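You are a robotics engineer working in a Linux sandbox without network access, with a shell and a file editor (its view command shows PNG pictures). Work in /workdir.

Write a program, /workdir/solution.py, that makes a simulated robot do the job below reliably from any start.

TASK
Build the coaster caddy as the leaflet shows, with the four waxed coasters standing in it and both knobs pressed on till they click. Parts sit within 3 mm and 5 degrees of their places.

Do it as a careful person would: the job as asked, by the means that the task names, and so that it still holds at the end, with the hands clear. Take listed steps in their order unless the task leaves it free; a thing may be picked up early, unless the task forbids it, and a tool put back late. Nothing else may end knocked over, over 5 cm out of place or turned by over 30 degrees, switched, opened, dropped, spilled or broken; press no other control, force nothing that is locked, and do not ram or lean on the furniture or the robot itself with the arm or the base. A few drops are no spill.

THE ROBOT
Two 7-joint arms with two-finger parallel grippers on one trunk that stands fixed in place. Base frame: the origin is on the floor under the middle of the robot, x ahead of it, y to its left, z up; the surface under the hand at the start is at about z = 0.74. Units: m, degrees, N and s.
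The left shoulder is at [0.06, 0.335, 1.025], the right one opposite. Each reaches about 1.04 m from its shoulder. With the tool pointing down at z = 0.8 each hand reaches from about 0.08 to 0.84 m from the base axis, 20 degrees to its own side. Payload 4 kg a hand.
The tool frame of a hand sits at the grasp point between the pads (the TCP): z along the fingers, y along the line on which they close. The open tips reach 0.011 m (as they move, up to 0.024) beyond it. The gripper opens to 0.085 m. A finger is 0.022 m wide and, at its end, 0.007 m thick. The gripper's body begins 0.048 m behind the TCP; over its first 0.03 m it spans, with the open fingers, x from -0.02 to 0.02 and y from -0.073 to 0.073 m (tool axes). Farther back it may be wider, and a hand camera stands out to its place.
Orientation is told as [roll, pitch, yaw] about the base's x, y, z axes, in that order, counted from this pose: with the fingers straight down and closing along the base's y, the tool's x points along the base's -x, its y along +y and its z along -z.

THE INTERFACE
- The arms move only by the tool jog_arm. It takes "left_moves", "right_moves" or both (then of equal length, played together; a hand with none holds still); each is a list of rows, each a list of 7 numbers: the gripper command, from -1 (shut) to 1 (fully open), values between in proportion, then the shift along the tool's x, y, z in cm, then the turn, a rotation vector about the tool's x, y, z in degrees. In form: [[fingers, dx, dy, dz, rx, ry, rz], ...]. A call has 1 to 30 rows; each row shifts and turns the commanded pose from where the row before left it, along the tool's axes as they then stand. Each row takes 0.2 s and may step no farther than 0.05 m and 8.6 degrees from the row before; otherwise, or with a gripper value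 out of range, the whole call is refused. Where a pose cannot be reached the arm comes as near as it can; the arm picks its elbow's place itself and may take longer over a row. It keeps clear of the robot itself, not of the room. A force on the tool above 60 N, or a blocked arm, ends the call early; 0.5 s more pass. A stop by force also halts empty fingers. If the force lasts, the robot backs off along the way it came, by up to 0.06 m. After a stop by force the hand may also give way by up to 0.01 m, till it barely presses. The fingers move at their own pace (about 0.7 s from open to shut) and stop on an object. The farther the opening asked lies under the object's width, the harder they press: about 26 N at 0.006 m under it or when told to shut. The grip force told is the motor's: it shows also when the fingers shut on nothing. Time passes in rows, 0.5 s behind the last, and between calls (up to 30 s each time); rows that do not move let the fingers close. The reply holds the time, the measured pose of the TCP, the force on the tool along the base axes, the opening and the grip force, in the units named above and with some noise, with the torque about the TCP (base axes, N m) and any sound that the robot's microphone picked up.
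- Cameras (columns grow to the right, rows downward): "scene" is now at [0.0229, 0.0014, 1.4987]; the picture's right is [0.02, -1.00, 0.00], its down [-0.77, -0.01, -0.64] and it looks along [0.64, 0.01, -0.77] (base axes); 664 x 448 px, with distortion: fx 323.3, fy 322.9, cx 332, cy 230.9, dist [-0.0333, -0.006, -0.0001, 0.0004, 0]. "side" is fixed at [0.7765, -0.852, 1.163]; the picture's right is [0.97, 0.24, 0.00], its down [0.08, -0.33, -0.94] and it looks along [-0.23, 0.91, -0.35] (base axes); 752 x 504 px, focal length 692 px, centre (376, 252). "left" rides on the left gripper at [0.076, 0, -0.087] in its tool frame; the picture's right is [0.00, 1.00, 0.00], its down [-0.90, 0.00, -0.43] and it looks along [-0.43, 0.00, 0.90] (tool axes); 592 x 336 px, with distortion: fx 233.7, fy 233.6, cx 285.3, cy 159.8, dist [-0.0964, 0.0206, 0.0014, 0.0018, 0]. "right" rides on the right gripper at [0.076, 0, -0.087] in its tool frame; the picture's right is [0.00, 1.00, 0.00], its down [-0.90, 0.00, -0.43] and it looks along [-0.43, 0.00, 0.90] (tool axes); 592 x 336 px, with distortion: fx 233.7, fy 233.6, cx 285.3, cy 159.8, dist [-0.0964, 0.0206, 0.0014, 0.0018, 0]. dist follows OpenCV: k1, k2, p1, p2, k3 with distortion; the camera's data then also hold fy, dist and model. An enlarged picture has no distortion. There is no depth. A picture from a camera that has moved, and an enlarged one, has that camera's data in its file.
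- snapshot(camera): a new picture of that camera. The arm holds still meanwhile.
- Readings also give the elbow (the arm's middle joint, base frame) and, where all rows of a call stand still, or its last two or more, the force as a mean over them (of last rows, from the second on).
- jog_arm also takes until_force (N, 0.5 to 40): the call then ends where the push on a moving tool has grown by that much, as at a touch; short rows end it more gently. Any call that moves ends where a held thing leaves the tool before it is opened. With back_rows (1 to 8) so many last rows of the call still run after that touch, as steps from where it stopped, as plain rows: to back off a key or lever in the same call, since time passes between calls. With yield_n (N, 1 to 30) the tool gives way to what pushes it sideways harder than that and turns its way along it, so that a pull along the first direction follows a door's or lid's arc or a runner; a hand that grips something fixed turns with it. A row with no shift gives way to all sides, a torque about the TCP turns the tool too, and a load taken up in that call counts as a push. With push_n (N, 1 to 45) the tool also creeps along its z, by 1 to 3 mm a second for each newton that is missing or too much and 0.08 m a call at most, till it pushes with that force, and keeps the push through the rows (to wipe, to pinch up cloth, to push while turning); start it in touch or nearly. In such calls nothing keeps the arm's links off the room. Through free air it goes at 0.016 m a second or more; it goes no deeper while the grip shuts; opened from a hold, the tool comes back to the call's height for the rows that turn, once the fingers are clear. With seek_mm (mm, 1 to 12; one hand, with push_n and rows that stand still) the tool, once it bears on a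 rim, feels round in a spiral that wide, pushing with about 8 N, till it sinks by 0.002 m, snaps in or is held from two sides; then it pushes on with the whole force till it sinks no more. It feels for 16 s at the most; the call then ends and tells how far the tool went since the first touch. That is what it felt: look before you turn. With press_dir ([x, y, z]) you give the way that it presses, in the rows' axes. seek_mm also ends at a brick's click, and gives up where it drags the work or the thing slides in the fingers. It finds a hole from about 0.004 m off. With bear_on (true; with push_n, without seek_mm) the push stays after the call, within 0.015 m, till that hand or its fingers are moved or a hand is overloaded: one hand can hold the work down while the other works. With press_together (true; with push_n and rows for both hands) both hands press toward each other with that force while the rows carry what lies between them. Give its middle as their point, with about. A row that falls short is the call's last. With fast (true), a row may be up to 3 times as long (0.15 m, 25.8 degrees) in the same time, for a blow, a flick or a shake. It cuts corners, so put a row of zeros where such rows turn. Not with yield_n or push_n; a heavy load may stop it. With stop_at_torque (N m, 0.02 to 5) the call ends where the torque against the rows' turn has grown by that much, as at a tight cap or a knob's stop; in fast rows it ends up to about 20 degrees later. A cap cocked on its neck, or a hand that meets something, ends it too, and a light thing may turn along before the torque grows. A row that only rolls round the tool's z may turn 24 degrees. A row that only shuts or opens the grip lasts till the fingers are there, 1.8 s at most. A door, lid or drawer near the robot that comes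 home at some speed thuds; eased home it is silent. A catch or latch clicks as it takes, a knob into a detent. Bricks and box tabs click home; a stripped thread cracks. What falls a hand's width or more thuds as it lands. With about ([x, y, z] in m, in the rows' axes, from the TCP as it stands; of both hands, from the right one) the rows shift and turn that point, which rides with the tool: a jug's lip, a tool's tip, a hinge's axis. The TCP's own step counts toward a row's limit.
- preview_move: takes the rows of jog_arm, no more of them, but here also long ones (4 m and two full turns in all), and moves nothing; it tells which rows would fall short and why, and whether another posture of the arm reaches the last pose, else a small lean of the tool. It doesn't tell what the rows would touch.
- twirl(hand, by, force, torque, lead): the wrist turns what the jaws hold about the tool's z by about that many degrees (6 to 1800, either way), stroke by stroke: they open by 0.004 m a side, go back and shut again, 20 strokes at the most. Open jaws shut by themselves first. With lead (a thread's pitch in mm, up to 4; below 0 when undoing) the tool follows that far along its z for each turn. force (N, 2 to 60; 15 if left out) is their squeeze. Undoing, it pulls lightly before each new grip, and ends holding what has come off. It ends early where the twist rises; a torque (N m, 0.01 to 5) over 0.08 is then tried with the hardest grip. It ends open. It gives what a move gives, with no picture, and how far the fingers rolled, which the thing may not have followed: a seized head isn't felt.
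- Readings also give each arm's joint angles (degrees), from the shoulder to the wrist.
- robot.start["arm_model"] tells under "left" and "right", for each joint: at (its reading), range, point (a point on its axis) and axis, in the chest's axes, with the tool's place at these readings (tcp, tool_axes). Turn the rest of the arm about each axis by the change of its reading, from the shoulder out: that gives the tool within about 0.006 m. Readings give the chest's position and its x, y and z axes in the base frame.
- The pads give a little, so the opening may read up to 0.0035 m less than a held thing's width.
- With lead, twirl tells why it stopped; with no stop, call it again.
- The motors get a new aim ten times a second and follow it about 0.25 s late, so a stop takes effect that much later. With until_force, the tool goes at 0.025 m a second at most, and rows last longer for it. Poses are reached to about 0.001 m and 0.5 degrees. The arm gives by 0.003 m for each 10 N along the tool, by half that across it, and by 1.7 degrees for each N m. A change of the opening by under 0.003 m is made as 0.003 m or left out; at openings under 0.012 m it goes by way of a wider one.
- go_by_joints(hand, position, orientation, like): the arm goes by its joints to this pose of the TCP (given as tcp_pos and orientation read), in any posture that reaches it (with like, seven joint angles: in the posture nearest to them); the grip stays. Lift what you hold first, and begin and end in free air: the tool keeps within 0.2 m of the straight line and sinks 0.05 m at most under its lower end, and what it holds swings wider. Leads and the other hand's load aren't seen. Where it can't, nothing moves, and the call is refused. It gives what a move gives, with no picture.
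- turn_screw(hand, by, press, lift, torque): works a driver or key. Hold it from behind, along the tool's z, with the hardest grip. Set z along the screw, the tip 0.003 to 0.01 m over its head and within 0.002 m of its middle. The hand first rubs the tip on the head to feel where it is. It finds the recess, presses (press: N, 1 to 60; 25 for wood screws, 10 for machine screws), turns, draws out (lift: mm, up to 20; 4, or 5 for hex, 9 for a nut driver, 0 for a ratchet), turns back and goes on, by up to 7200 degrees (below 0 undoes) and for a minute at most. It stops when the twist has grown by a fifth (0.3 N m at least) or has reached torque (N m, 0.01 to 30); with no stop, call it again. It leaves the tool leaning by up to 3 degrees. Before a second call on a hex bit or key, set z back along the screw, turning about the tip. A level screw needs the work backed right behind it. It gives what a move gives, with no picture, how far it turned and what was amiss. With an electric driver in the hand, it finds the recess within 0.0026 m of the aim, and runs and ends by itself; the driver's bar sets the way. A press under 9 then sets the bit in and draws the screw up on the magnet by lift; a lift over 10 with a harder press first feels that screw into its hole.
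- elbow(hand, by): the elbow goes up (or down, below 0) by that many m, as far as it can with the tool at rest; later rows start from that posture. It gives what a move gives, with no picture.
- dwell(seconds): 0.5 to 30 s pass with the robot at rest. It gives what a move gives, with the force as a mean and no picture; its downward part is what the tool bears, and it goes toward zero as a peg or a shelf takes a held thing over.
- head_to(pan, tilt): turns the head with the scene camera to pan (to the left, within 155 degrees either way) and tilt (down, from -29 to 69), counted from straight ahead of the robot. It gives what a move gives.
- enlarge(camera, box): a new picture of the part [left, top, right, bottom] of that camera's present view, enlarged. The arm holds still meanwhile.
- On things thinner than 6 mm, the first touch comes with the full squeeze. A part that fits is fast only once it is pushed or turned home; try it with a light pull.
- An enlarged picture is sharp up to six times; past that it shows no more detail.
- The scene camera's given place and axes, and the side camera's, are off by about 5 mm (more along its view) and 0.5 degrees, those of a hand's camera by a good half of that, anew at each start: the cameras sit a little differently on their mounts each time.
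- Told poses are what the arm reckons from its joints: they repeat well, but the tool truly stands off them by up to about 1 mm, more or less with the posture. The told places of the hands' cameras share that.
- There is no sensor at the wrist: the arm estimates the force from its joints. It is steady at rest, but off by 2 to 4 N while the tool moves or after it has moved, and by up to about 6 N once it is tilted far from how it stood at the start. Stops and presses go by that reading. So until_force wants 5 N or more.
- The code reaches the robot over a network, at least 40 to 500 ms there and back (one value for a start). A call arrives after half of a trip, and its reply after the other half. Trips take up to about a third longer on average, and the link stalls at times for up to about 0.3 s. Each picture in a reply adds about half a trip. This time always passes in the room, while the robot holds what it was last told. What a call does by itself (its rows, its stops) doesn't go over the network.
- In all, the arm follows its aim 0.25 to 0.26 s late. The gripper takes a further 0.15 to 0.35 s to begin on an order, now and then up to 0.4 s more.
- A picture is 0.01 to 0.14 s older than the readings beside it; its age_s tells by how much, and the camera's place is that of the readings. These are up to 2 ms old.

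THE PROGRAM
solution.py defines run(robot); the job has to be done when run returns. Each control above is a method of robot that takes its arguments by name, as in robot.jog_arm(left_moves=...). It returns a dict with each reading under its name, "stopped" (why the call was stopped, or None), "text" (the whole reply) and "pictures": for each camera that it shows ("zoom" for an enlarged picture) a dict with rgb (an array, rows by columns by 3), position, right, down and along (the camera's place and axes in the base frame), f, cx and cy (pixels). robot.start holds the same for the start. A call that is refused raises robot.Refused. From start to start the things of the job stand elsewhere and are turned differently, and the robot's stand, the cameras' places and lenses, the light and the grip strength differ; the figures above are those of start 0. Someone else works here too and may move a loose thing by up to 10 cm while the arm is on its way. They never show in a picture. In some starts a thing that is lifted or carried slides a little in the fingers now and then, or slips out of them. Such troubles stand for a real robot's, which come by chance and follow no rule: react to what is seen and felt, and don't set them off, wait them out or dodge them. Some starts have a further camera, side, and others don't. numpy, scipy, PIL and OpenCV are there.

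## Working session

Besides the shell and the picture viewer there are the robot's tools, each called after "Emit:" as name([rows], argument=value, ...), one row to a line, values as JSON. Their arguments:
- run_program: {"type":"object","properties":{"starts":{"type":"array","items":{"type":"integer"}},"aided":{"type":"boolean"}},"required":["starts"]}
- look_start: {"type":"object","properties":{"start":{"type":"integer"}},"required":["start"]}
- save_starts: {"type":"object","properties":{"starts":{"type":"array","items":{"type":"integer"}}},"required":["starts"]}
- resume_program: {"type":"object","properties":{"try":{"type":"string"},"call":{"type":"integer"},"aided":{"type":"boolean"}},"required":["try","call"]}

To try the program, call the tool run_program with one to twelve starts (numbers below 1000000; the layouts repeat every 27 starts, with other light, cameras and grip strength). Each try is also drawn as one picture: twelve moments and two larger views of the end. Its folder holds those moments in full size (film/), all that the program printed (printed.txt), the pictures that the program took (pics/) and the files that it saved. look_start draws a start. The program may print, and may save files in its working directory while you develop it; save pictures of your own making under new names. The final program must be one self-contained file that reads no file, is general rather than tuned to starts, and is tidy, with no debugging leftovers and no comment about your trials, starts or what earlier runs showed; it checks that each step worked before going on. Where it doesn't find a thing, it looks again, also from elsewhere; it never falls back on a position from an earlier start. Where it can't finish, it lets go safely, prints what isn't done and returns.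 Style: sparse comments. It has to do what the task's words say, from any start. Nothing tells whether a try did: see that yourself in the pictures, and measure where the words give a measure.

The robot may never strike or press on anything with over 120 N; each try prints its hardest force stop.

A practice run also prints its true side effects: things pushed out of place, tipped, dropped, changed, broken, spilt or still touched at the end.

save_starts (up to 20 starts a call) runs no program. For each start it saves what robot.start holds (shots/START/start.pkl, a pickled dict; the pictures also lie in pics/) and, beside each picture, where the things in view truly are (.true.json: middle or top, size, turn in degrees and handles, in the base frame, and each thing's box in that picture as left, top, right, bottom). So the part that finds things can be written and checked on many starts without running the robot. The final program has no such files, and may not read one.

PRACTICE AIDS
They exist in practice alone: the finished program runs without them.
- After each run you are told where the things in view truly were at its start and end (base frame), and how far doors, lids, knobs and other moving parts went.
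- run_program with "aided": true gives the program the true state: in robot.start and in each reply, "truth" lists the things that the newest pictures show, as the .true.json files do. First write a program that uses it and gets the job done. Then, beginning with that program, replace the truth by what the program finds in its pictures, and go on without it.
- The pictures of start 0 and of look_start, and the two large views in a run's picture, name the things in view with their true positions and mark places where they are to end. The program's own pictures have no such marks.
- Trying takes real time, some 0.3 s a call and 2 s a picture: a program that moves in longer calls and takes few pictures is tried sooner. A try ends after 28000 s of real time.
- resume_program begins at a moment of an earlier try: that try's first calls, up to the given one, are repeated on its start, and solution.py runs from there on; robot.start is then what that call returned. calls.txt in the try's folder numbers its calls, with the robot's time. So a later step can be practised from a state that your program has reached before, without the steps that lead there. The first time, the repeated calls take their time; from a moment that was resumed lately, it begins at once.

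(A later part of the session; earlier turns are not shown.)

```bash
cd /workdir && wc -l dev/p*.py && cat dev/p4_kit.py
```

```text
   352 dev/p1_geom.py
   434 dev/p2_vision.py
   271 dev/p3_arm.py
   388 dev/p4_kit.py
   715 dev/p5_job.py
    46 dev/plan_test.py
  2206 total


# ---------------------------------------------------------------- the steps of the leaflet

@dataclass(eq=False)
class Grip:
    cost: float
    width: float
    T: np.ndarray  # the tool in the frame of the held part
    rock: np.ndarray = field(default_factory=pose)  # how the part tips as the fingers close
    down: np.ndarray = field(default_factory=pose)  # how the part is turned when it is set down
    play: float = 0.016  # the fingers come this much wider


class Drag(Grip):
    """Finger tips set on a part's top, to slide it over the bench."""


class Pivot(Grip):
    """Shut fingers against the near side of a flat part, to turn it up against a holder's side."""
    BITE = 0.004

    def __init__(self, part, wall, along, turned, cost):
        _, thick, length = np.ptp(part.kind.shape.points(), axis=0)
        x, y, _ = apply(inverse(wall), part.middle())
        self.out = wall[:3, 1]
        self.stood = wall @ pose((x, thick / 2, 0), 180 * (part.T[2, 1] > 0))
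        tips = [apply(wall @ leaning(thick, angle), (along, thick / 2, length - self.BITE)) for angle in np.linspace(90, 0, 28)]
        self.way = [touching(wall @ turned, tip, -unit(self.out + UP)) for tip in tips]
        start = shifted(self.way[0], (y - length / 2 + self.BITE + 0.01) * self.out)
        super().__init__(cost, 0.0, inverse(part.T) @ start, play=0.0)


def leaning(thick, angle):
    """How a part that stands against a wall moves as it leans out, with its foot in the corner."""
    return pose((0, thick * sine(90 - angle), 0), roll=-angle) @ pose((0, -thick, 0))


@dataclass(eq=False)
class Kind:
    name: str
    wood: str
    seats: list  # on the base
    hover: float  # this far over its seat it is still free
    gates: dict  # heights over the seat (mm) where it may catch, with its play there in x and y (mm)
    grips: list
    spare_grips: list = field(default_factory=list)  # to move it when it has fallen over or lies in a tight place
    turns: tuple = (0, 180)
    tilts: tuple = (0,)
    way_in: tuple = ((0, 0, 0),)  # at a height (mm): its shift (mm) and its slope toward the leading end
    rest: float = 0.0  # it is let go this far over its seat; heights count from there
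    slide: float = 6.0  # it still goes in after sliding this far in the fingers (mm)
    pivots: tuple = ()  # if it has fallen flat: how far inside a holder's corner it may be stood up (mm)

    @property
    def shape(self):
        return SHAPES[self.name]


def grip_at(width, x, z, yaw, lean, roll=0, best=0, cost=0.0):
    """The grip with the middle of the finger tips at x, z (mm) of a part."""
    T = pose(yaw=yaw) @ tool((x * MM, 0, z * MM), 0, lean)
    rock = pose((0, 0, 0.011), roll=roll) @ pose((0, 0, -0.011))
    return Grip(cost + abs(lean - best) / 40 + 0.3 * (lean < 0) + abs(roll) / 10, width * MM, shifted(T, -TIP * T[:3, 2]), rock)


def sine(angle):
    return np.sin(np.radians(angle))


def low_grips(width, floor, yaws, shifts=(0,), rolls=(0,), leans=(0, 12, 24, 36, -12, -24, -36)):
    return [grip_at(width, x + 3 * sine(lean), floor + 8 * abs(sine(lean)) + 12 * abs(sine(roll)), yaw, lean, roll, cost=abs(x) / 60)
            for yaw, x, roll, lean in product(yaws, shifts, rolls, leans)]


def side_grips(width, places, cost=0.0):
    return [grip_at(width, side * x, z, yaw, side * lean, best=side * 45, cost=cost)
            for (x, z, lean), side, yaw in product(places, (1, -1), (90, 270))]


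def lying(grips, *ways):
    """The same grips from above on a part that lies in these ways."""
    return [replace(grip, T=inverse(way) @ grip.T, down=way) for way in ways for grip in grips]


END = Kind("end piece", "pale", [pose((x * MM, 0, 0), 90) for x in (-66, 66)], 0.030, {13.5: (0.9, 0.7)},
           [grip_at(12, 20 * sine(lean), 99, yaw, lean) for yaw in (0, 180) for lean in (0, 12, 22, 32, -12, -22, -32)]
           + side_grips(30, [(-4.5, 115, 30), (-2.8, 117, 45), (-0.5, 122, 60)], 2.0),
           side_grips(30, [(2, 124, 75), (4.5, 124, 88)], 2.0))
# A rail is laid in the slots a little to one end, then pushed along till its notches drop.
RAIL = Kind("rail", "walnut", [pose((0, y * MM, 0.016)) for y in (-55, 55)], 0.030, {12.5: (9, 0.6)},
            low_grips(10, 5, (0, 180), (0, -25, 25), (0, -9, 9, -18, 18)),
            lying(low_grips(22, 2, (0, 180), (0, -40, 40), (0, -9, 9)), *(pose((0, s * 0.011, 0.005), roll=s * 90) for s in (1, -1))),
            way_in=((0, 4, 0),), rest=0.008, pivots=(-25, -5))
# A coaster's gripped corner goes in first and leans on the groove's end, so that the far corner clears.
COASTER = Kind("coaster", "pale", [pose((x * MM, 0, -0.014), 90) for x in (-39, -13, 13, 39)], 0.070,
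               {55: (2.0, 9), 17: (1.8, 0.45), 11.5: (1.5, 0.6)},
               [grip_at(15, x, 80, yaw, lean, best=20) for yaw in (0, 180)
                for x, lean in ((-33, 30), (-35, 20), (-36, 10), (0, 0), (33, -30), (35, -20))],
               lying([grip_at(15, x, 81, yaw, lean, cost=0.3) for yaw in (0, 180) for x, lean in
                      ((0, 0), (-25, 0), (25, 0), (-35, 20), (35, -20), (-34, 45), (34, -45))],
                     *(pose((0, 0, 0.0475), pitch=a) @ pose((0, 0, -0.0475)) for a in (0, 90, 180, 270))),
               way_in=((4, 1, 0), (9.5, 1.6, 3), (12.6, 1.6, 3.5), (14.6, -1.6, 3.5), (24, -1.6, 3.5), (48, 0.2, 3.5)),
               tilts=(0, -2, 2), slide=2.0, pivots=(10, 30, 50, 70))
BAR = Kind("handle bar", "walnut", [pose((0, 0, 0.132))], 0.040, {22: (1.0, 1.0)}, low_grips(26, 2.5, (0, 180), (0, -25, 25)))
KNOB = Kind("knob", "walnut", [pose((x * MM, 0, 0.144)) for x in (-66, 66)], 0.034, {10: (0.8, 0.8)},
            low_grips(20, 4, range(0, 360, 30)),
            side_grips(20, [(0, 9.5, 45), (2, 11, 60)]) + low_grips(20, 7, range(0, 360, 10), (-5, 5), leans=(0, 6, -6)),
            turns=tuple(range(0, 360, 30)), slide=3.5)
STEPS = [END, RAIL, COASTER, BAR, KNOB]
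LOW_THINGS = slab(rectangle(-100, 1400, -900, 900), 700, TABLE / MM + 12)
HOLDERS = {"rack": (COASTER, [pose((0, y * MM, -0.015)) for y in (-69, -23, 23, 69)]),
           "stand": (END, [pose((0, y * MM, 0)) for y in (-32, 32)])}


@dataclass(eq=False)
class Part:
    kind: Kind
    T: np.ndarray
    rough: bool = True
    stray: bool = False  # no longer as it was laid out
    slides: int = 0
    clicked: bool = False

    def placed(self):
        return self.kind.shape.moved(self.T)

    def middle(self):
        return apply(self.T, self.kind.shape.middle())

    def drags(self):
        axis = abs(self.T[2, :3]).argmax()
        normal, thick = self.T[:3, axis] * np.sign(self.T[2, axis]), np.ptp(self.kind.shape.points(), axis=0)[axis]
        top, placed = self.middle() + normal * thick / 2, self.placed()
        flat = pose(top) @ turning(normal, UP) @ pose(-top) @ self.T
        for opening, yaw, lean in product((0.07, 0.03, 0.0), range(0, 360, 15), (0, 20)):
            T = tool(top, heading(flat) + yaw, lean) @ pose((0, 0, -finger_length(opening)))
            tips = top + np.outer((1, -1), T[:3, 1]) * (opening / 2 + 0.003) - 0.003 * UP
            if thick < 0.03 and normal[2] > 0.75 and placed.distance(tips).max() < 0:
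                yield Drag(lean / 40 - 15 * opening, opening, inverse(flat) @ T, inverse(self.T) @ flat, flat, 0.0)


def settled(kind, T):
    """A found pose, turned the most upright among like ones, and squared up if it lies on something level."""
    middle = pose(kind.shape.middle())
    alike = {COASTER: [pose(pitch=a) for a in (0, 90, 180, 270)], BAR: [pose(), pose(roll=180)],
             KNOB: [pose(yaw=a) for a in range(360)]}.get(kind, [pose()])
    C = max((T @ middle @ R for R in alike), key=lambda C: C[2, 2] + 0.01 * C[2, 1])
    axis = np.abs(C[2, :3]).argmax()
    squared = shifted(turning(C[:3, axis] * np.sign(C[2, axis]), UP) @ shifted(C, -C[:3, 3]), C[:3, 3]) @ inverse(middle)
    if kind.shape.apart(squared, C @ inverse(middle)) < 0.0035:
        for level in (TABLE, TABLE + 0.02, TABLE + 0.0055):
            drop = level - kind.shape.bottom(squared)
            if abs(drop) < 0.003:
                return raised(squared, drop)
    return C @ inverse(middle)


class Bench:
    """What is known of the things on the bench."""

    def __init__(self):
        self.base = None
        self.rough = {"base", "rack", "stand"}
        self.fixed = {}
        self.row = None  # the frame of the line of holders
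        self.keep_off = Shape()
        self.unsure = Shape()  # where a lost part may be
        self.loose = []
        self.fitted = []  # parts with their poses on the base

    def caddy(self, wood=None):
        parts = total(part.placed() for part in self.fitted if wood in (None, part.kind.wood))
        return parts if wood == "walnut" else SHAPES["base"] + parts

    def free_seats(self, kind):
        taken = [part.T for part in self.fitted if part.kind is kind]
        return [S for S in kind.seats if all(gap(S, T)[0] > 0.005 for T in taken)]

    def loose_ones(self, kind):
        return [part for part in self.loose if part.kind is kind]

    def missing(self, kind):
        return len(self.free_seats(kind)) - len(self.loose_ones(kind))

    def things(self, *without):
        """The shapes of all that is known, but for those parts and names."""
        shapes = [SHAPES[name].moved(T) for name, T in self.fixed.items() if name not in without]
        shapes += [part.placed() for part in self.loose if part not in without]
        if self.base is not None and "base" not in without:
            shapes.append(self.caddy().moved(self.base))
        return total(shapes)

    def obstacles(self):
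        return self.things() + self.keep_off + self.unsure + LOW_THINGS

    def off_bench(self, points):
        """How far these points lie outside the part of the bench that belongs to this job."""
        u, v, _ = np.moveaxis(apply(inverse(self.row), points), -1, 0)
        return np.max([-0.535 - u, u - 0.22, -0.235 - v, v - 0.25], 0)

    def walls(self):
        """The holders' sides: frames with x along their foot and y outward, each with half its length."""
        for name, quarter in product(HOLDERS, range(4)):
            half, out = np.roll(SHAPES[name].points().max(0)[:2], quarter)
            yield self.fixed[name] @ pose(yaw=90 * quarter) @ pose((0, out, -0.02)), half - 0.005

    def wall_places(self, kind, down):
        """The poses of a part that lies as given, next to a holder and ready to be stood up against it."""
        length = np.ptp(kind.shape.points()[:, 2])
        places = [wall @ pose((side * (half - inside * MM), length / 2 + 0.005, 0), yaw) @ down
                  for (wall, half), inside, side, yaw in product(self.walls(), kind.pivots, (1, -1), range(0, 360, 90))]
        return [P for P in places if any(self.walls_at(kind, P))]

    def walls_at(self, kind, T):
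        """The walls against which a part that lies at T can be stood up, each with the place to push at."""
        thick = np.ptp(kind.shape.points()[:, 1])
        for wall, half in self.walls():
            points = apply(inverse(wall) @ T, kind.shape.points())
            (left, off, _), (right, _, top) = np.maximum(points.min(0), -half), np.minimum(points.max(0), half)
            if (kind.pivots and -0.004 < off < 0.016 and right - left > 0.04 and top < thick + 0.004
                    and settled(kind, wall @ inverse(wall @ leaning(thick, 90)) @ T)[2, 2] > 0.98):
                yield wall, (left + right) / 2

    def relief(self, *without):
        exact = [name for name in ("base", "rack", "stand") if name not in self.rough]
        racked = [part for part in self.loose if part.kind.wood == "pale" and not part.rough]
        others = [item for item in (*self.fixed, "base", *self.loose) if item not in exact + racked]
        return Relief(pose((*self.base[:2, 3], 0), heading(self.base)), self.off_bench, (self.things(*others, *without), 0.007),
                      (self.things(*exact, *racked, *without) + self.keep_off + LOW_THINGS, 0.02))

    def room(self, T, opening, *without):
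        """How much room the hand has at T and on its way up, told up to 12 mm."""
        hands = [hand_shape(opening).moved(drawn_back(T, z)) for z in (0, 0.015, 0.035, 0.06, 0.1, 0.15)]
        if hands[0].points()[:, 2].min() < TABLE:
            return -1.0
        things = self.things(*without)
        return min(min(clearance(hand, things, 0.012), 0.008 + 0.3 * clearance(hand, self.keep_off, 0.014)) for hand in hands)

    # -------- from the head's picture

    def lay_out(self, picture):
        """Finds the base, the holders with their parts, and the leaflet."""
        self.base, self.fixed, self.loose = None, {}, []
        if not self.find_base(picture):
            return False
        for name, (kind, slots) in HOLDERS.items():
            body = total(kind.shape.moved(S) for S in slots)
            found = detect(picture, SHAPES[name] + body, kind.wood, pose((0, 0, TABLE + 0.02)), self.things(), body)
            if not found:
                return False
            self.fixed[name] = found.T
            self.loose += [Part(kind, found.T @ S) for S in slots]
        along = self.fixed["stand"][:3, 3] - self.fixed["rack"][:3, 3]
        for part in self.loose:
            if part.T[:3, 1] @ along > 0:  # the cork faces away from the stand
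                part.T = part.T @ pose(yaw=180)
        self.row = row = pose((*self.fixed["stand"][:2, 3], TABLE), np.degrees(np.arctan2(along[1], along[0])))
        self.fixed["leaflet"] = search(picture, SHAPES["leaflet"], row @ pose((-0.225, 0.103, 0)), 0.09, 6,
                                       self.things(), 0.004)[1]
        # Beyond the stand are the hoses, valves and sign of another job; behind the bench is a wall.
        zones = [(165, 500, -220, 50, 16), (160, 500, 50, 200, 130), (190, 500, 160, 200, 420), (-600, 500, 320, 360, 600)]
        self.keep_off = total(slab(rectangle(*zone[:4]), 0, zone[4]) for zone in zones).moved(row)
        return True

    def find_base(self, picture):
        found = detect(picture, self.caddy(), "pale", pose((0, 0, TABLE + 0.02)), self.things("base"), SHAPES["base"],
                       360 if self.fitted else 180)
        if found and self.base is not None and not self.fitted and gap(found.T, self.base)[1] > 90:
            found.T = found.T @ pose(yaw=180)
        if found:
            self.base = found.T
        return bool(found)

    def find_loose(self, picture, rough, kinds=(BAR, RAIL, KNOB)):
        for kind in kinds:
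            for _ in range(self.missing(kind)):
                found = detect(picture, kind.shape, kind.wood, pose((0, 0, TABLE)), self.things(), turn=6 if kind is KNOB else 180)
                if not found:
                    break
                self.loose.append(Part(kind, found.T, rough))

    def unexplained(self, picture, kind):
        """The two places where the most of this kind's wood shows though nothing known is there."""
        places = BENCH[self.off_bench(BENCH) < 0]
        known = 1 - picture.without(np.ones(picture.size[::-1], np.float32), self.things())
        size = int(0.02 / picture.pixel_size(self.base[:3, 3])) | 1
        image = cv2.blur(picture.woods[kind.wood] * (1 - cv2.dilate(known, np.ones((size, size)))), (size, size))
        scores, found = likeness(picture, image, 0.01 * UP[None], places), []
        while len(found) < 2 and scores.max() > 0.1:
            found.append(places[scores.argmax()] + 0.02 * UP)
            scores[norm(places - found[-1]) < 0.12] = 0
        return found

    # -------- from the hands' pictures

    def check_base(self, picture, screens=Shape()):
        """Follows the caddy; False if it should show there and doesn't."""
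        screens = screens + self.things("base")
        if len(picture.visible(self.caddy().moved(self.base), screens)) < 80:
            return True
        for span in (0.025,) if "base" in self.rough else (0.0, 0.025):
            found = refit(picture, self.caddy(), self.base, screens, span, 6)
            if found.support > 0.5:
                self.base = found.T
                self.rough.discard("base")
                return True
        return self.find_base(picture)

    def check_holders(self, picture):
        for name, (kind, _) in HOLDERS.items():
            T = self.fixed[name]
            parts = [part for part in self.loose_ones(kind) if part.rough]
            shape = SHAPES[name] + total(part.placed() for part in parts).moved(inverse(T))
            screens = self.things(name, *parts)
            if name in self.rough and len(picture.visible(shape.moved(T), screens)) > 150:
                found = refit(picture, shape, T, screens, 0.022, 4)
                if found.support > 0.5:
                    self.fixed[name] = found.T
                    self.rough.discard(name)
                    for part in parts:
                        part.T, part.rough = found.T @ inverse(T) @ part.T, False

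    def check_part(self, picture, part):
        screens = self.things(part)
        tries = [refit(picture, part.kind.shape, part.T, screens, span, 0 if part.kind is KNOB else 8) for span in (0.0, 0.025)]
        found = max(tries, key=lambda guess: guess.match)
        if found.seen > 8 and found.support * wood_share(picture, found.placed(), part.kind.wood, screens) > 0.42:
            part.T, part.rough = found.T, False
            return True
        return False

    def lies_down(self, picture, knob):
        """Whether a knob that has passed for upright fits the picture better on its side."""
        lying = [knob.T @ pose((0, 0, 0.01), yaw, 90) @ pose((0, 0, -0.011)) for yaw in range(0, 360, 20)]
        matches = [refit(picture, knob.kind.shape, T, self.things(knob), 0.006, 10).match for T in [knob.T] + lying]
        return knob.T[2, 2] > 0.9 and np.argmax(matches) > 0

    def update(self, picture, wanted=None):
        """Follows all that the picture shows well, and drops what is no longer there."""
        self.check_holders(picture)
        base_seen = self.check_base(picture)
        for part in list(self.loose):
            if part is wanted or (part.kind.wood == "walnut" and shown(picture, part.placed(), self.things(part)) > 0.8):
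                if not self.check_part(picture, part):
                    self.loose.remove(part)
        self.find_loose(picture, False)
        return base_seen

    def resting_poses(self, kind, spot, count=120000):
        """Many ways in which a part might have come to rest near a spot."""
        angles = RANDOM.uniform(-180, 180, (count, 3))
        level = RANDOM.random((count, 2)) < 0.6
        angles[:, :2] = np.where(level, np.round(angles[:, :2] / 90) * 90, angles[:, :2])
        angles[:, 1] *= np.where(RANDOM.random(count) < 0.8, 0.15 * ~level[:, 1], 1.0)
        poses = np.tile(np.eye(4), (count, 1, 1))
        poses[:, :3, :3] = Rotation.from_euler("xyz", angles, degrees=True).as_matrix()
        poses[:, :2, 3] = spot[:2] + RANDOM.normal(0, 0.06, (count, 2)) - (poses[:, :2, :3] @ kind.shape.middle())
        ground = Relief(pose(spot), self.off_bench, (self.things("leaflet"), 0))
        lifts = []
        for point in RANDOM.permutation(kind.shape.marks["at"])[:60]:
            at = poses[:, :3, :3] @ point + poses[:, :3, 3]
            lifts.append(np.maximum(ground.top[(*ground.cells(at).T,)], TABLE) - at[:, 2])
        poses[:, 2, 3] = np.max(lifts, 0)
        homes = [self.base @ S for S in self.free_seats(kind)]
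        homes += [self.fixed[name] @ S for name, (held, slots) in HOLDERS.items() if held is kind for S in slots]
        return np.array([*poses, *(raised(T, z) for T in homes for z in np.arange(0, 0.03, 0.004))])

    def find_stray(self, pictures, kind, spot):
        """Finds a part however it lies near this spot, and notes it as loose, or as fitted if it is in its seat."""
        other_wood = [part for part in self.loose if part.kind.wood != kind.wood]
        same_wood = self.things(*self.fixed, "base", *other_wood) + self.caddy(kind.wood).moved(self.base)
        found = locate(pictures, kind.shape, kind.wood, self.resting_poses(kind, spot), self.things(), same_wood)
        borne = found.placed().points()[:, 2].min() < TABLE + 0.01 or clearance(found.placed(), self.things("leaflet")) < 0.008
        if found.score < 0.1 or not borne:  # the leaflet shows such parts too
            return False
        T = found.T
        if kind is COASTER:
            front, back = (0.3 if amount is None else amount for amount in engraving(pictures, T, self.things()))
            T = T @ pose(yaw=180 * (back > front))
        T, self.unsure = settled(kind, T), Shape()
        for S, turn in product(self.free_seats(kind), (0, 180)):
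            seat = S @ pose(yaw=heading(inverse(self.base @ S) @ T) if kind is KNOB else turn)
            if kind.shape.apart(self.base @ seat, T) < 0.0035:
                self.fitted.append(Part(kind, seat))
                return True
        self.loose.append(Part(kind, T, False, True))
        return True
```

```bash
cd /workdir && sed -n 1,400p dev/p5_job.py
```

```text
# ---------------------------------------------------------------- the job

HEADS = [dict(pan=-8, tilt=56), dict(pan=5, tilt=50), dict(pan=-20, tilt=62)]


class Odds:
    """Where an opening may lie (mm), judged by the touches that have missed it."""
    GRID = np.moveaxis(np.indices((71, 71)), 0, -1) * 0.2 - 7

    def __init__(self, about, play):
        self.about, self.play = about, np.array(play)
        self.chance = sum(share / size ** 2 * np.exp(-0.5 * (norm(self.GRID) / size) ** 2) for share, size in ((0.85, 0.9), (0.15, 2.4)))

    def missed(self, at):
        self.chance *= 1 - 0.9 * np.prod(ramp(abs(self.GRID + self.about - at) - self.play, 0.3, -0.3), -1)

    def best(self):
        hit = ndimage.gaussian_filter(ndimage.uniform_filter(self.chance, (self.play * 10).astype(int) | 1, mode="constant"), 2)
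        return self.about + self.GRID[np.unravel_index((hit * (1 - 1e-3 * norm(self.GRID))).argmax(), hit.shape)]


@dataclass
class Plan:
    arm: Arm
    part: Part
    grip: Grip
    cost: float
    seat: np.ndarray = None  # the part on the base; None if it is only to be set down elsewhere
    put: np.ndarray = None  # the tool's pose as it sets it down
    tilt: float = 0.0
    lead: float = 1.0  # the part's leading end
    G: np.ndarray = None  # the part in the tool frame, while it is held
    width: float = 0.0
    watch: Watch = None
    slid: bool = False

    def take(self):
        return self.part.T @ self.grip.rock @ self.grip.T

    def opening(self):
        return self.grip.width + self.grip.play

    def held(self):
        return self.arm.T @ self.G

    def squared(self):
        """The held part in the tool frame, as flat jaws leave it."""
        G = turning(self.G[:3, :3] @ self.grip.T[:3, 1], (0, 1, 0)) @ self.G
        G[:3, 3] = self.G[:3, 3] * (1, 0, 1)
        return G

    def load(self):
        """The part in the tool frame; if it has slid, in all the ways that it may hang."""
        shape = self.part.kind.shape.moved(inverse(self.grip.T) if self.G is None else self.G)
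        if not self.slid:
            return shape
        pad, down = pose((0, 0, 0.014)), -UP @ self.arm.T[:3, :3]
        x, _, z = shape.middle() - pad[:3, 3]
        swing = 2 * wrap(np.degrees(np.arctan2(down[0], down[2]) - np.arctan2(x, z)))
        return total(shape.moved(pose(0.008 * down) @ pad @ pose(pitch=a) @ inverse(pad)) for a in np.linspace(0, swing, 5))

    def way_in(self, height):
        """The part's pose in the frame of its seat, at this height."""
        heights, *values = np.transpose(self.part.kind.way_in)
        shift, slope = (self.lead * np.interp(height / MM, heights, v) for v in values)
        return pose((shift * MM, 0, height + self.part.kind.rest), 0, slope, self.tilt)


class Job:
    def __init__(self, robot):
        self.robot = robot
        self.failures = (Trouble, robot.Refused)
        self.arms = [Arm(robot, side) for side in ("left", "right")]
        self.bench = Bench()
        self.holding = None  # the plan of the part in a hand
        self.spot = None  # where the part in work was last known
        self.tried = []  # the arms and grips used since a part was last fitted

    # -------- moving

    def route(self, arm, B, margin=0.03):
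        """A path for the open hand that rises no higher than it must and ends straight over B."""
        obstacles, hand = self.bench.obstacles(), hand_shape(OPEN)
        way = [arm.aim] + arm.sweep(arm.aim, B)
        need = []
        for T in way:
            while clearance(hand.moved(T), obstacles, margin) < margin:
                T = raised(T, 0.015)
            need.append(T[2, 3])
        need = np.minimum(np.maximum.accumulate(need), np.maximum.accumulate(need[::-1])[::-1])
        way = [raised(T, z - T[2, 3]) for T, z in zip(way, ndimage.maximum_filter1d(need, 3))]
        return line(arm.aim, way[0], 0.02), paced(way, margin + 0.005)

    def make_way(self, arm):
        for other in self.arms:
            if other is not arm:
                self.park(other)
        self.untangle(arm)

    def untangle(self, arm):
        """Brings an arm that has wound up back to its usual posture, high over the bench."""
        if arm.tangled():
            reach = wrist(arm.aim) - arm.shoulder
            arm.follow([shifted(arm.aim, 0.04 * unit(UP + unit(reach * (1, 1, 0)) * np.sign(0.5 - norm(reach))))])
            for path in self.route(arm, arm.home):
                arm.follow(path)
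            if arm.T[2, 3] < 1.06:
                raise Trouble(f"the {arm.side} arm is stuck")
            arm.go_home()

    def way_to(self, arm, B, onward=()):
        """A route to over B that the arm can follow, as well as these poses after it; or None."""
        for margin in (0.03, 0.012):
            rise, across = self.route(arm, B, margin)
            if arm.can_follow(rise + across + list(onward)):
                return rise, across
        return None

    def can_travel(self, arm, B, onward=()):
        self.make_way(arm)
        return self.way_to(arm, B, onward) is not None

    def travel(self, arm, B, command=1.0):
        rise, across = self.way_to(arm, B) or self.route(arm, B)
        self.move(arm, rise)
        arm.command = command
        self.move(arm, across)

    def move(self, arm, path, **options):
        stopped = arm.follow(path, **options)
        self.check_hold()
        if stopped:
            raise Trouble(f"the {arm.side} hand was stopped: {stopped}")

    def park(self, arm):
        if gap(arm.T, arm.rest)[0] < 0.03:
            return
        if self.bench.row is None:
            up = raised(arm.aim, max(0.0, 1.08 - arm.T[2, 3]))
            self.move(arm, line(arm.aim, up, 0.03) + arm.sweep(up, arm.rest))
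        else:
            self.untangle(arm)
            self.travel(arm, arm.rest)

    def check_hold(self):
        plan = self.holding
        if plan:
            self.spot = apply(plan.held(), plan.part.kind.shape.middle())
            if plan.part.kind is END and 0.006 < plan.arm.width < plan.width - 0.002:
                plan.G, plan.width, plan.slid = inverse(plan.arm.T) @ raised(plan.held(), -0.04), plan.arm.width, True
                raise Trouble("the end piece slid down to its peg")
            if plan.arm.width < plan.width - 0.005:
                self.holding = None
                raise Trouble(f"the {plan.part.kind.name} slipped out")

    # -------- looking

    def overview(self, head):
        for arm in self.arms:
            self.park(arm)
        self.robot.head_to(**head)
        whole = Picture(self.robot.snapshot(camera="scene")["pictures"]["scene"])
        corners = whole.project(np.array([(0.18, 0.38, TABLE), (0.18, -0.6, TABLE), (0.8, 0.45, 1.03), (0.95, -0.5, 1.0)]))
        box = np.clip([corners.min(0), corners.max(0)], 0, whole.size).astype(int).ravel().tolist()
        return Picture(self.robot.enlarge(camera="scene", box=box)["pictures"]["zoom"])

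    def survey(self):
        for arm in self.arms:
            arm.calibrate(self.robot.start["pictures"][arm.side])
        for picture in map(self.overview, HEADS):
            if self.bench.lay_out(picture):
                self.bench.find_loose(picture, True)
                return
        raise Trouble("the kit wasn't found")

    def look_round(self, spot):
        """Pictures of a spot from four sides."""
        arm = self.arms[int(spot[1] < 0.03)]
        things, obstacles = self.bench.things(), self.bench.obstacles()
        near = spot + 0.02 * (np.indices((3, 3, 2)).reshape(3, -1).T - (1, 1, 0))
        near = near[things.distance(near) > 0]
        views = []
        for yaw, lean in product(np.arange(0, 360, 30) + RANDOM.uniform(0, 30), (0, 15, 30)):
            for back in np.arange(0.11, 0.33, 0.03):
                T = tool(spot, yaw, lean) @ pose((0, 0, -back))
                if clearance(hand_shape(OPEN).moved(T), obstacles) >= 0.03:
                    eye = apply(T, CAMERA[:3, 3])
                    hidden = np.any([solid.hides(near, eye) for solid in things.solids], 0).sum() / 18
                    views.append((2 * arm.strain(T) ** 2 + 3 * back + 2 * hidden - lean / 100 + RANDOM.uniform(0, 0.2), T, unit(eye - spot)))
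                    break
        pictures, sides = [], []
        while views and len(pictures) < 4:
            alike = [max([np.exp(-(norm(side - other) / 0.6) ** 2) for other in sides], default=0) for _, _, side in views]
            _, T, side = views.pop(np.argmin([view[0] + 2 * a for view, a in zip(views, alike)]))
            if self.can_travel(arm, T):
                self.travel(arm, T)
                pictures.append(arm.look())
                sides.append(side)
        return pictures

    def look_near(self, kind, spot):
        self.bench.unsure = column(spot, 0.12, spot[2] + kind.shape.reach())
        pictures = self.look_round(np.r_[spot[:2], min(spot[2], TABLE + 0.05)])
        if not all([self.bench.check_base(picture) for picture in pictures]):
            self.look_for_base()
        return len(pictures) > 1 and self.bench.find_stray(pictures, kind, spot)

    def look_all_over(self, kind, head):
        picture, before = self.overview(head), self.bench.missing(kind)
        self.bench.find_loose(picture, True)
        spots = self.bench.unexplained(picture, kind) + [self.bench.base[:3, 3] + 0.03 * UP]
        return self.bench.missing(kind) < before or any(self.look_near(kind, spot) for spot in spots)

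    def look_for(self, kind):
        """Looks for a missing part where it was last, then all over the bench, and all that again if need be."""
        found = any((self.spot is not None and self.look_near(kind, self.spot)) or self.look_all_over(kind, head) for head in HEADS)
        self.spot = None
        if not found:
            raise Lost(f"the {kind.name} wasn't found")

    def look_for_base(self):
        if not any(self.bench.find_base(picture) for picture in map(self.overview, HEADS)):
            raise Trouble("the base wasn't found")
        self.bench.rough.add("base")

    def sight(self, plan):
        """Checks the held part and measures it against the caddy, in one picture."""
        arm, part = plan.arm, plan.part
        picture = arm.look()
        self.check_hold()
        if part.slides < 3 and plan.watch.slid(picture, part.kind.slide):
            plan.slid, part.slides = True, part.slides + 1
            raise Trouble(f"the {part.kind.name} slid in the fingers")
        held = Guess(part.kind.shape.moved(plan.G), arm.T, spread(0, 0.4, 0, 0.3, 0, 0.3))
        plan.G = inverse(arm.T) @ fit([picture], held, self.bench.things(), 0.002).T @ plan.G
        if not self.bench.check_base(picture, part.kind.shape.moved(plan.held())):
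            raise Trouble("the caddy isn't where it was")

    # -------- planning

    def seat_choices(self, kind):
        seats = self.bench.free_seats(kind)
        done = [part.T for part in self.bench.fitted if part.kind is kind]
        if kind is COASTER:  # along the row, all facing one way
            seats = [min(seats, key=lambda S: min(gap(S, T)[0] for T in done))] if done else [seats[0], seats[-1]]
        far = max(seats, key=lambda S: gap(self.bench.base @ S, self.bench.fixed["stand"])[0])
        for S, turn, tilt in product(seats, kind.turns, kind.tilts):
            seat = S @ pose(yaw=turn)
            if not (kind is COASTER and done and gap(seat, done[0])[1] > 90):
                yield seat, tilt, 1.0 * (kind is END and S is not far) + abs(tilt) / 20

    def goal(self, plan):
        """The tool's pose with the part in its seat."""
        return self.bench.base @ plan.seat @ pose(roll=plan.tilt) @ plan.grip.T

    def takes(self, part, grips):
        for arm, grip in product(self.arms, grips):
            plan = Plan(arm, part, grip, grip.cost)
            T = plan.take()
            if T[2, 2] < -0.35 and arm.lifting_strain(T) <= 1.1:
                plan.cost += 0.7 * self.tried.count((arm, grip))
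                plan.cost += arm.lifting_strain(T) ** 2 + gap(arm.T, T)[0] / 2 + abs(arm.winding(T) - 180 + arm.joints[6]) / 900
                yield plan

    def roomy(self, plans):
        """The cheapest of these plans that leave the hand room, with the cost of their tightness."""
        rooms, best = {}, []
        for plan in sorted(plans, key=lambda plan: plan.cost):
            if len(best) >= 6 and plan.cost > sorted(p.cost for p in best)[5]:
                break
            if plan.grip not in rooms:
                rooms[plan.grip] = self.bench.room(plan.take(), plan.opening(), plan.part)
            if rooms[plan.grip] > 0.0005:
                room = 0.012 if plan.seat is None else self.bench.room(self.goal(plan), plan.grip.width + 0.004, plan.part)
                plan.cost += 3 * (1 - rooms[plan.grip] / 0.012) ** 2 + 3 * (1 - room / 0.012) ** 2
                best += [plan] if room > -0.004 * (plan.part.kind is COASTER) else []  # its neighbour tips aside
        return sorted(best, key=lambda plan: plan.cost)

    def plans(self, part):
        """The ways to fit this part."""
        found = []
        for start, (seat, tilt, cost) in product(self.takes(part, part.kind.grips), self.seat_choices(part.kind)):
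            plan, arm = replace(start, seat=seat, tilt=tilt, lead=np.sign(start.grip.T[0, 3] + 1e-6)), start.arm
            put = self.goal(plan)
            strain = arm.lifting_strain(put)
            plan.cost += cost + strain ** 2 + abs(arm.winding(put) - arm.winding(plan.take())) / 600
            found += [plan] if strain <= 1.1 else []
        return self.roomy(found)

    def carry_way(self, plan, A, B):
        return plan.arm.lowest_way(A, B, hand_shape(plan.grip.width), plan.load(), self.bench.relief(plan.part), plan.G is not None)

    def seat_plan(self, parts):
        routed = []
        for plan in sorted((plan for part in parts for plan in self.plans(part)), key=lambda plan: plan.cost)[:12]:
            if len(routed) >= 3 and plan.cost + 0.3 > min(other.cost for other, _ in routed):
                break
            on, _, toll = self.carry_way(plan, plan.take(), raised(self.goal(plan), plan.part.kind.hover + plan.part.kind.rest))
            plan.cost += 2 * max(map(plan.arm.strain, on)) ** 2 + toll / 3
            routed.append((plan, on))
        for plan, on in sorted(routed, key=lambda pair: pair[0].cost):
            if self.can_travel(plan.arm, drawn_back(plan.take(), 0.06), [plan.take()] + on + [self.goal(plan)]):
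                return plan
        return None

    def as_if(self, part, T, planner):
        """What a planner would give if the part lay at T."""
        before, part.T = part.T, settled(part.kind, T)
        found = planner(part)
        part.T = before
        return found

    def upright_takes(self, part):
        return self.roomy(self.takes(part, [grip for grip in part.kind.grips + part.kind.spare_grips if grip.down[2, 2] > 0.9]))

    def pivots(self, part):
        """The ways to stand this part up where it lies."""
        grips = [Pivot(part, wall, along, pose(roll=-away) @ pose(pitch=aside) @ tool((0, 0, 0), yaw), abs(aside) / 50)
                 for wall, along in self.bench.walls_at(part.kind, part.T)
                 for yaw, away, aside in product(range(0, 360, 90), (4, 14), (0, 20, -20))]
        things, found = self.bench.things(part) + self.bench.keep_off, []
        for plan in self.roomy(self.takes(part, grips)):
            way = plan.grip.way[::9]
            if all(plan.arm.lifting_strain(T) < 1 and clearance(hand_shape(0.0).moved(T), things, 0.002) > 0.001 for T in way):
                found.append(plan)
        return found if found and self.as_if(part, found[0].grip.stood, self.upright_takes) else []

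    def pivot_plan(self, parts):
        for plan in sorted((plan for part in parts for plan in self.pivots(part)), key=lambda plan: plan.cost):
            way = [plan.take()] + plan.grip.way
            if self.can_travel(plan.arm, drawn_back(way[0], 0.06), way + [raised(way[-1], 0.08)]):
                return plan
        return None

    def next_plans(self, part):
        """The ways to fit this part, or to stand it up if it has fallen over."""
        return self.plans(part) if part.T[2, 2] > 0.9 else self.pivots(part) or self.upright_takes(part)

    def drag_way(self, plan, B):
        """The tool's level way to over B, straight or along the bench's front; None if something would be met."""
        A, row, shares = plan.take(), self.bench.row, np.linspace(0, 1, 17)
        things, part, hand = self.bench.things(plan.part), plan.part.placed().moved(inverse(A)), hand_shape(plan.opening())
        least = clearance(part.moved(A), things, 0.004) - 0.001
        turns = plan.arm.turns(A, B, shares, False)
        if gap(*turns[:2])[1] > 100 / 16:
            return None
        B = raised(B, (A - B)[2, 3])
        for lane in (None, -0.12, -0.14, -0.16, -0.18, -0.2):
            a, b = (T if lane is None else shifted(T, row[:3, 1] * (lane - apply(inverse(row), T[:3, 3])[1])) for T in (A, B))
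            way = line(A, a, 0.01) + [shifted(R, (a + s * (b - a))[:3, 3]) for R, s in zip(turns, shares)] + line(b, B, 0.01)
            if all(clearance(part.moved(T), things, 0.004) > least for T in way):
                return [A] + way if all(clearance(hand.moved(T), things, 0.004) > 0 for T in way) else None
        return None

    def free_spots(self, plan, anywhere):
        """Places to set the part down, the handiest first, from where it gets on; each with the tool's pose and way there."""
        arm, kind, bench, dragged = plan.arm, plan.part.kind, self.bench, isinstance(plan.grip, Drag)
        A, G = (plan.take(), inverse(plan.grip.T)) if plan.G is None else (arm.aim, plan.G)
        down = settled(kind, plan.grip.down)
        down = pose(yaw=-np.degrees(np.arctan2(down[1, 0], down[0, 0]))) @ down @ inverse(settled(kind, plan.grip.down)) @ plan.grip.down
        down = shifted(down, -np.r_[apply(down, kind.shape.middle())[:2], kind.shape.bottom(down)])
        by_walls = bench.wall_places(kind, down)
        free = [bench.row @ pose((u * MM, v * MM, 0), yaw) @ down
                for u, v, yaw in product(range(-480, 130, 30), range(-190, 100, 30), range(0, 360, 30)) if anywhere or not by_walls]
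        things, load, tried, found = bench.things(plan.part) + bench.keep_off, plan.load(), [A], 0
        for places, margin, apart in ((by_walls, 0.004, 0.015), (free, 0.025, 0.09), (free, 0.01, 0.09)):
            spots = [(2 * arm.lifting_strain(T) ** 2 + gap(A, T)[0] * 2 + abs(arm.winding(T) - arm.winding(A)) / 300, P, T)
                     for P, T in ((P, P @ inverse(G)) for P in places)]
            for cost, P, T in sorted(spots, key=lambda spot: spot[0]):
                if found == 6 or len(tried) == 40:
                    return
                if (cost < 3.5 and all(distance > apart or angle > 25 for distance, angle in (gap(T, other) for other in tried))
                        and bench.off_bench(apply(T, load.points())).max() < -0.02 and clearance(load.moved(T), things) > margin
                        and bench.room(T, plan.opening(), plan.part) > margin / 3):
                    tried.append(T)
                    way = self.drag_way(plan, T) if dragged else True
                    if way and (anywhere and places is free and by_walls or self.as_if(plan.part, P, self.next_plans)):
                        found += 1
                        yield P, T, way if dragged else self.carry_way(plan, A, T)[0]

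    def shift_plan(self, parts, dragged=False, anywhere=False):
        """A way to bring one of these parts to where it can be taken for fitting, or stood up."""
        plans = [plan for part in parts
                 for plan in self.roomy(self.takes(part, part.drags() if dragged else part.kind.grips + part.kind.spare_grips))]
        for plan in sorted(plans, key=lambda plan: plan.cost)[:8]:
            for _, plan.put, way in self.free_spots(plan, anywhere):
                if self.can_travel(plan.arm, drawn_back(plan.take(), 0.06), [plan.take()] + way + [plan.put]):
                    return plan
        return None

    def choose(self, kind):
        parts = self.bench.loose_ones(kind)
        strays, laid_out = [part for part in parts if part.stray], [part for part in parts if not part.stray]
        if kind.wood == "pale":  # from the open end of their holder
            laid_out = sorted(laid_out, key=lambda part: gap(part.T, self.bench.base)[0])[:1]
        planners = [self.seat_plan, self.pivot_plan]
        planners += [partial(self.shift_plan, dragged=dragged, anywhere=anywhere) for anywhere, dragged in product((False, True), repeat=2)]
        for group, planner in product((strays, laid_out), planners):
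```

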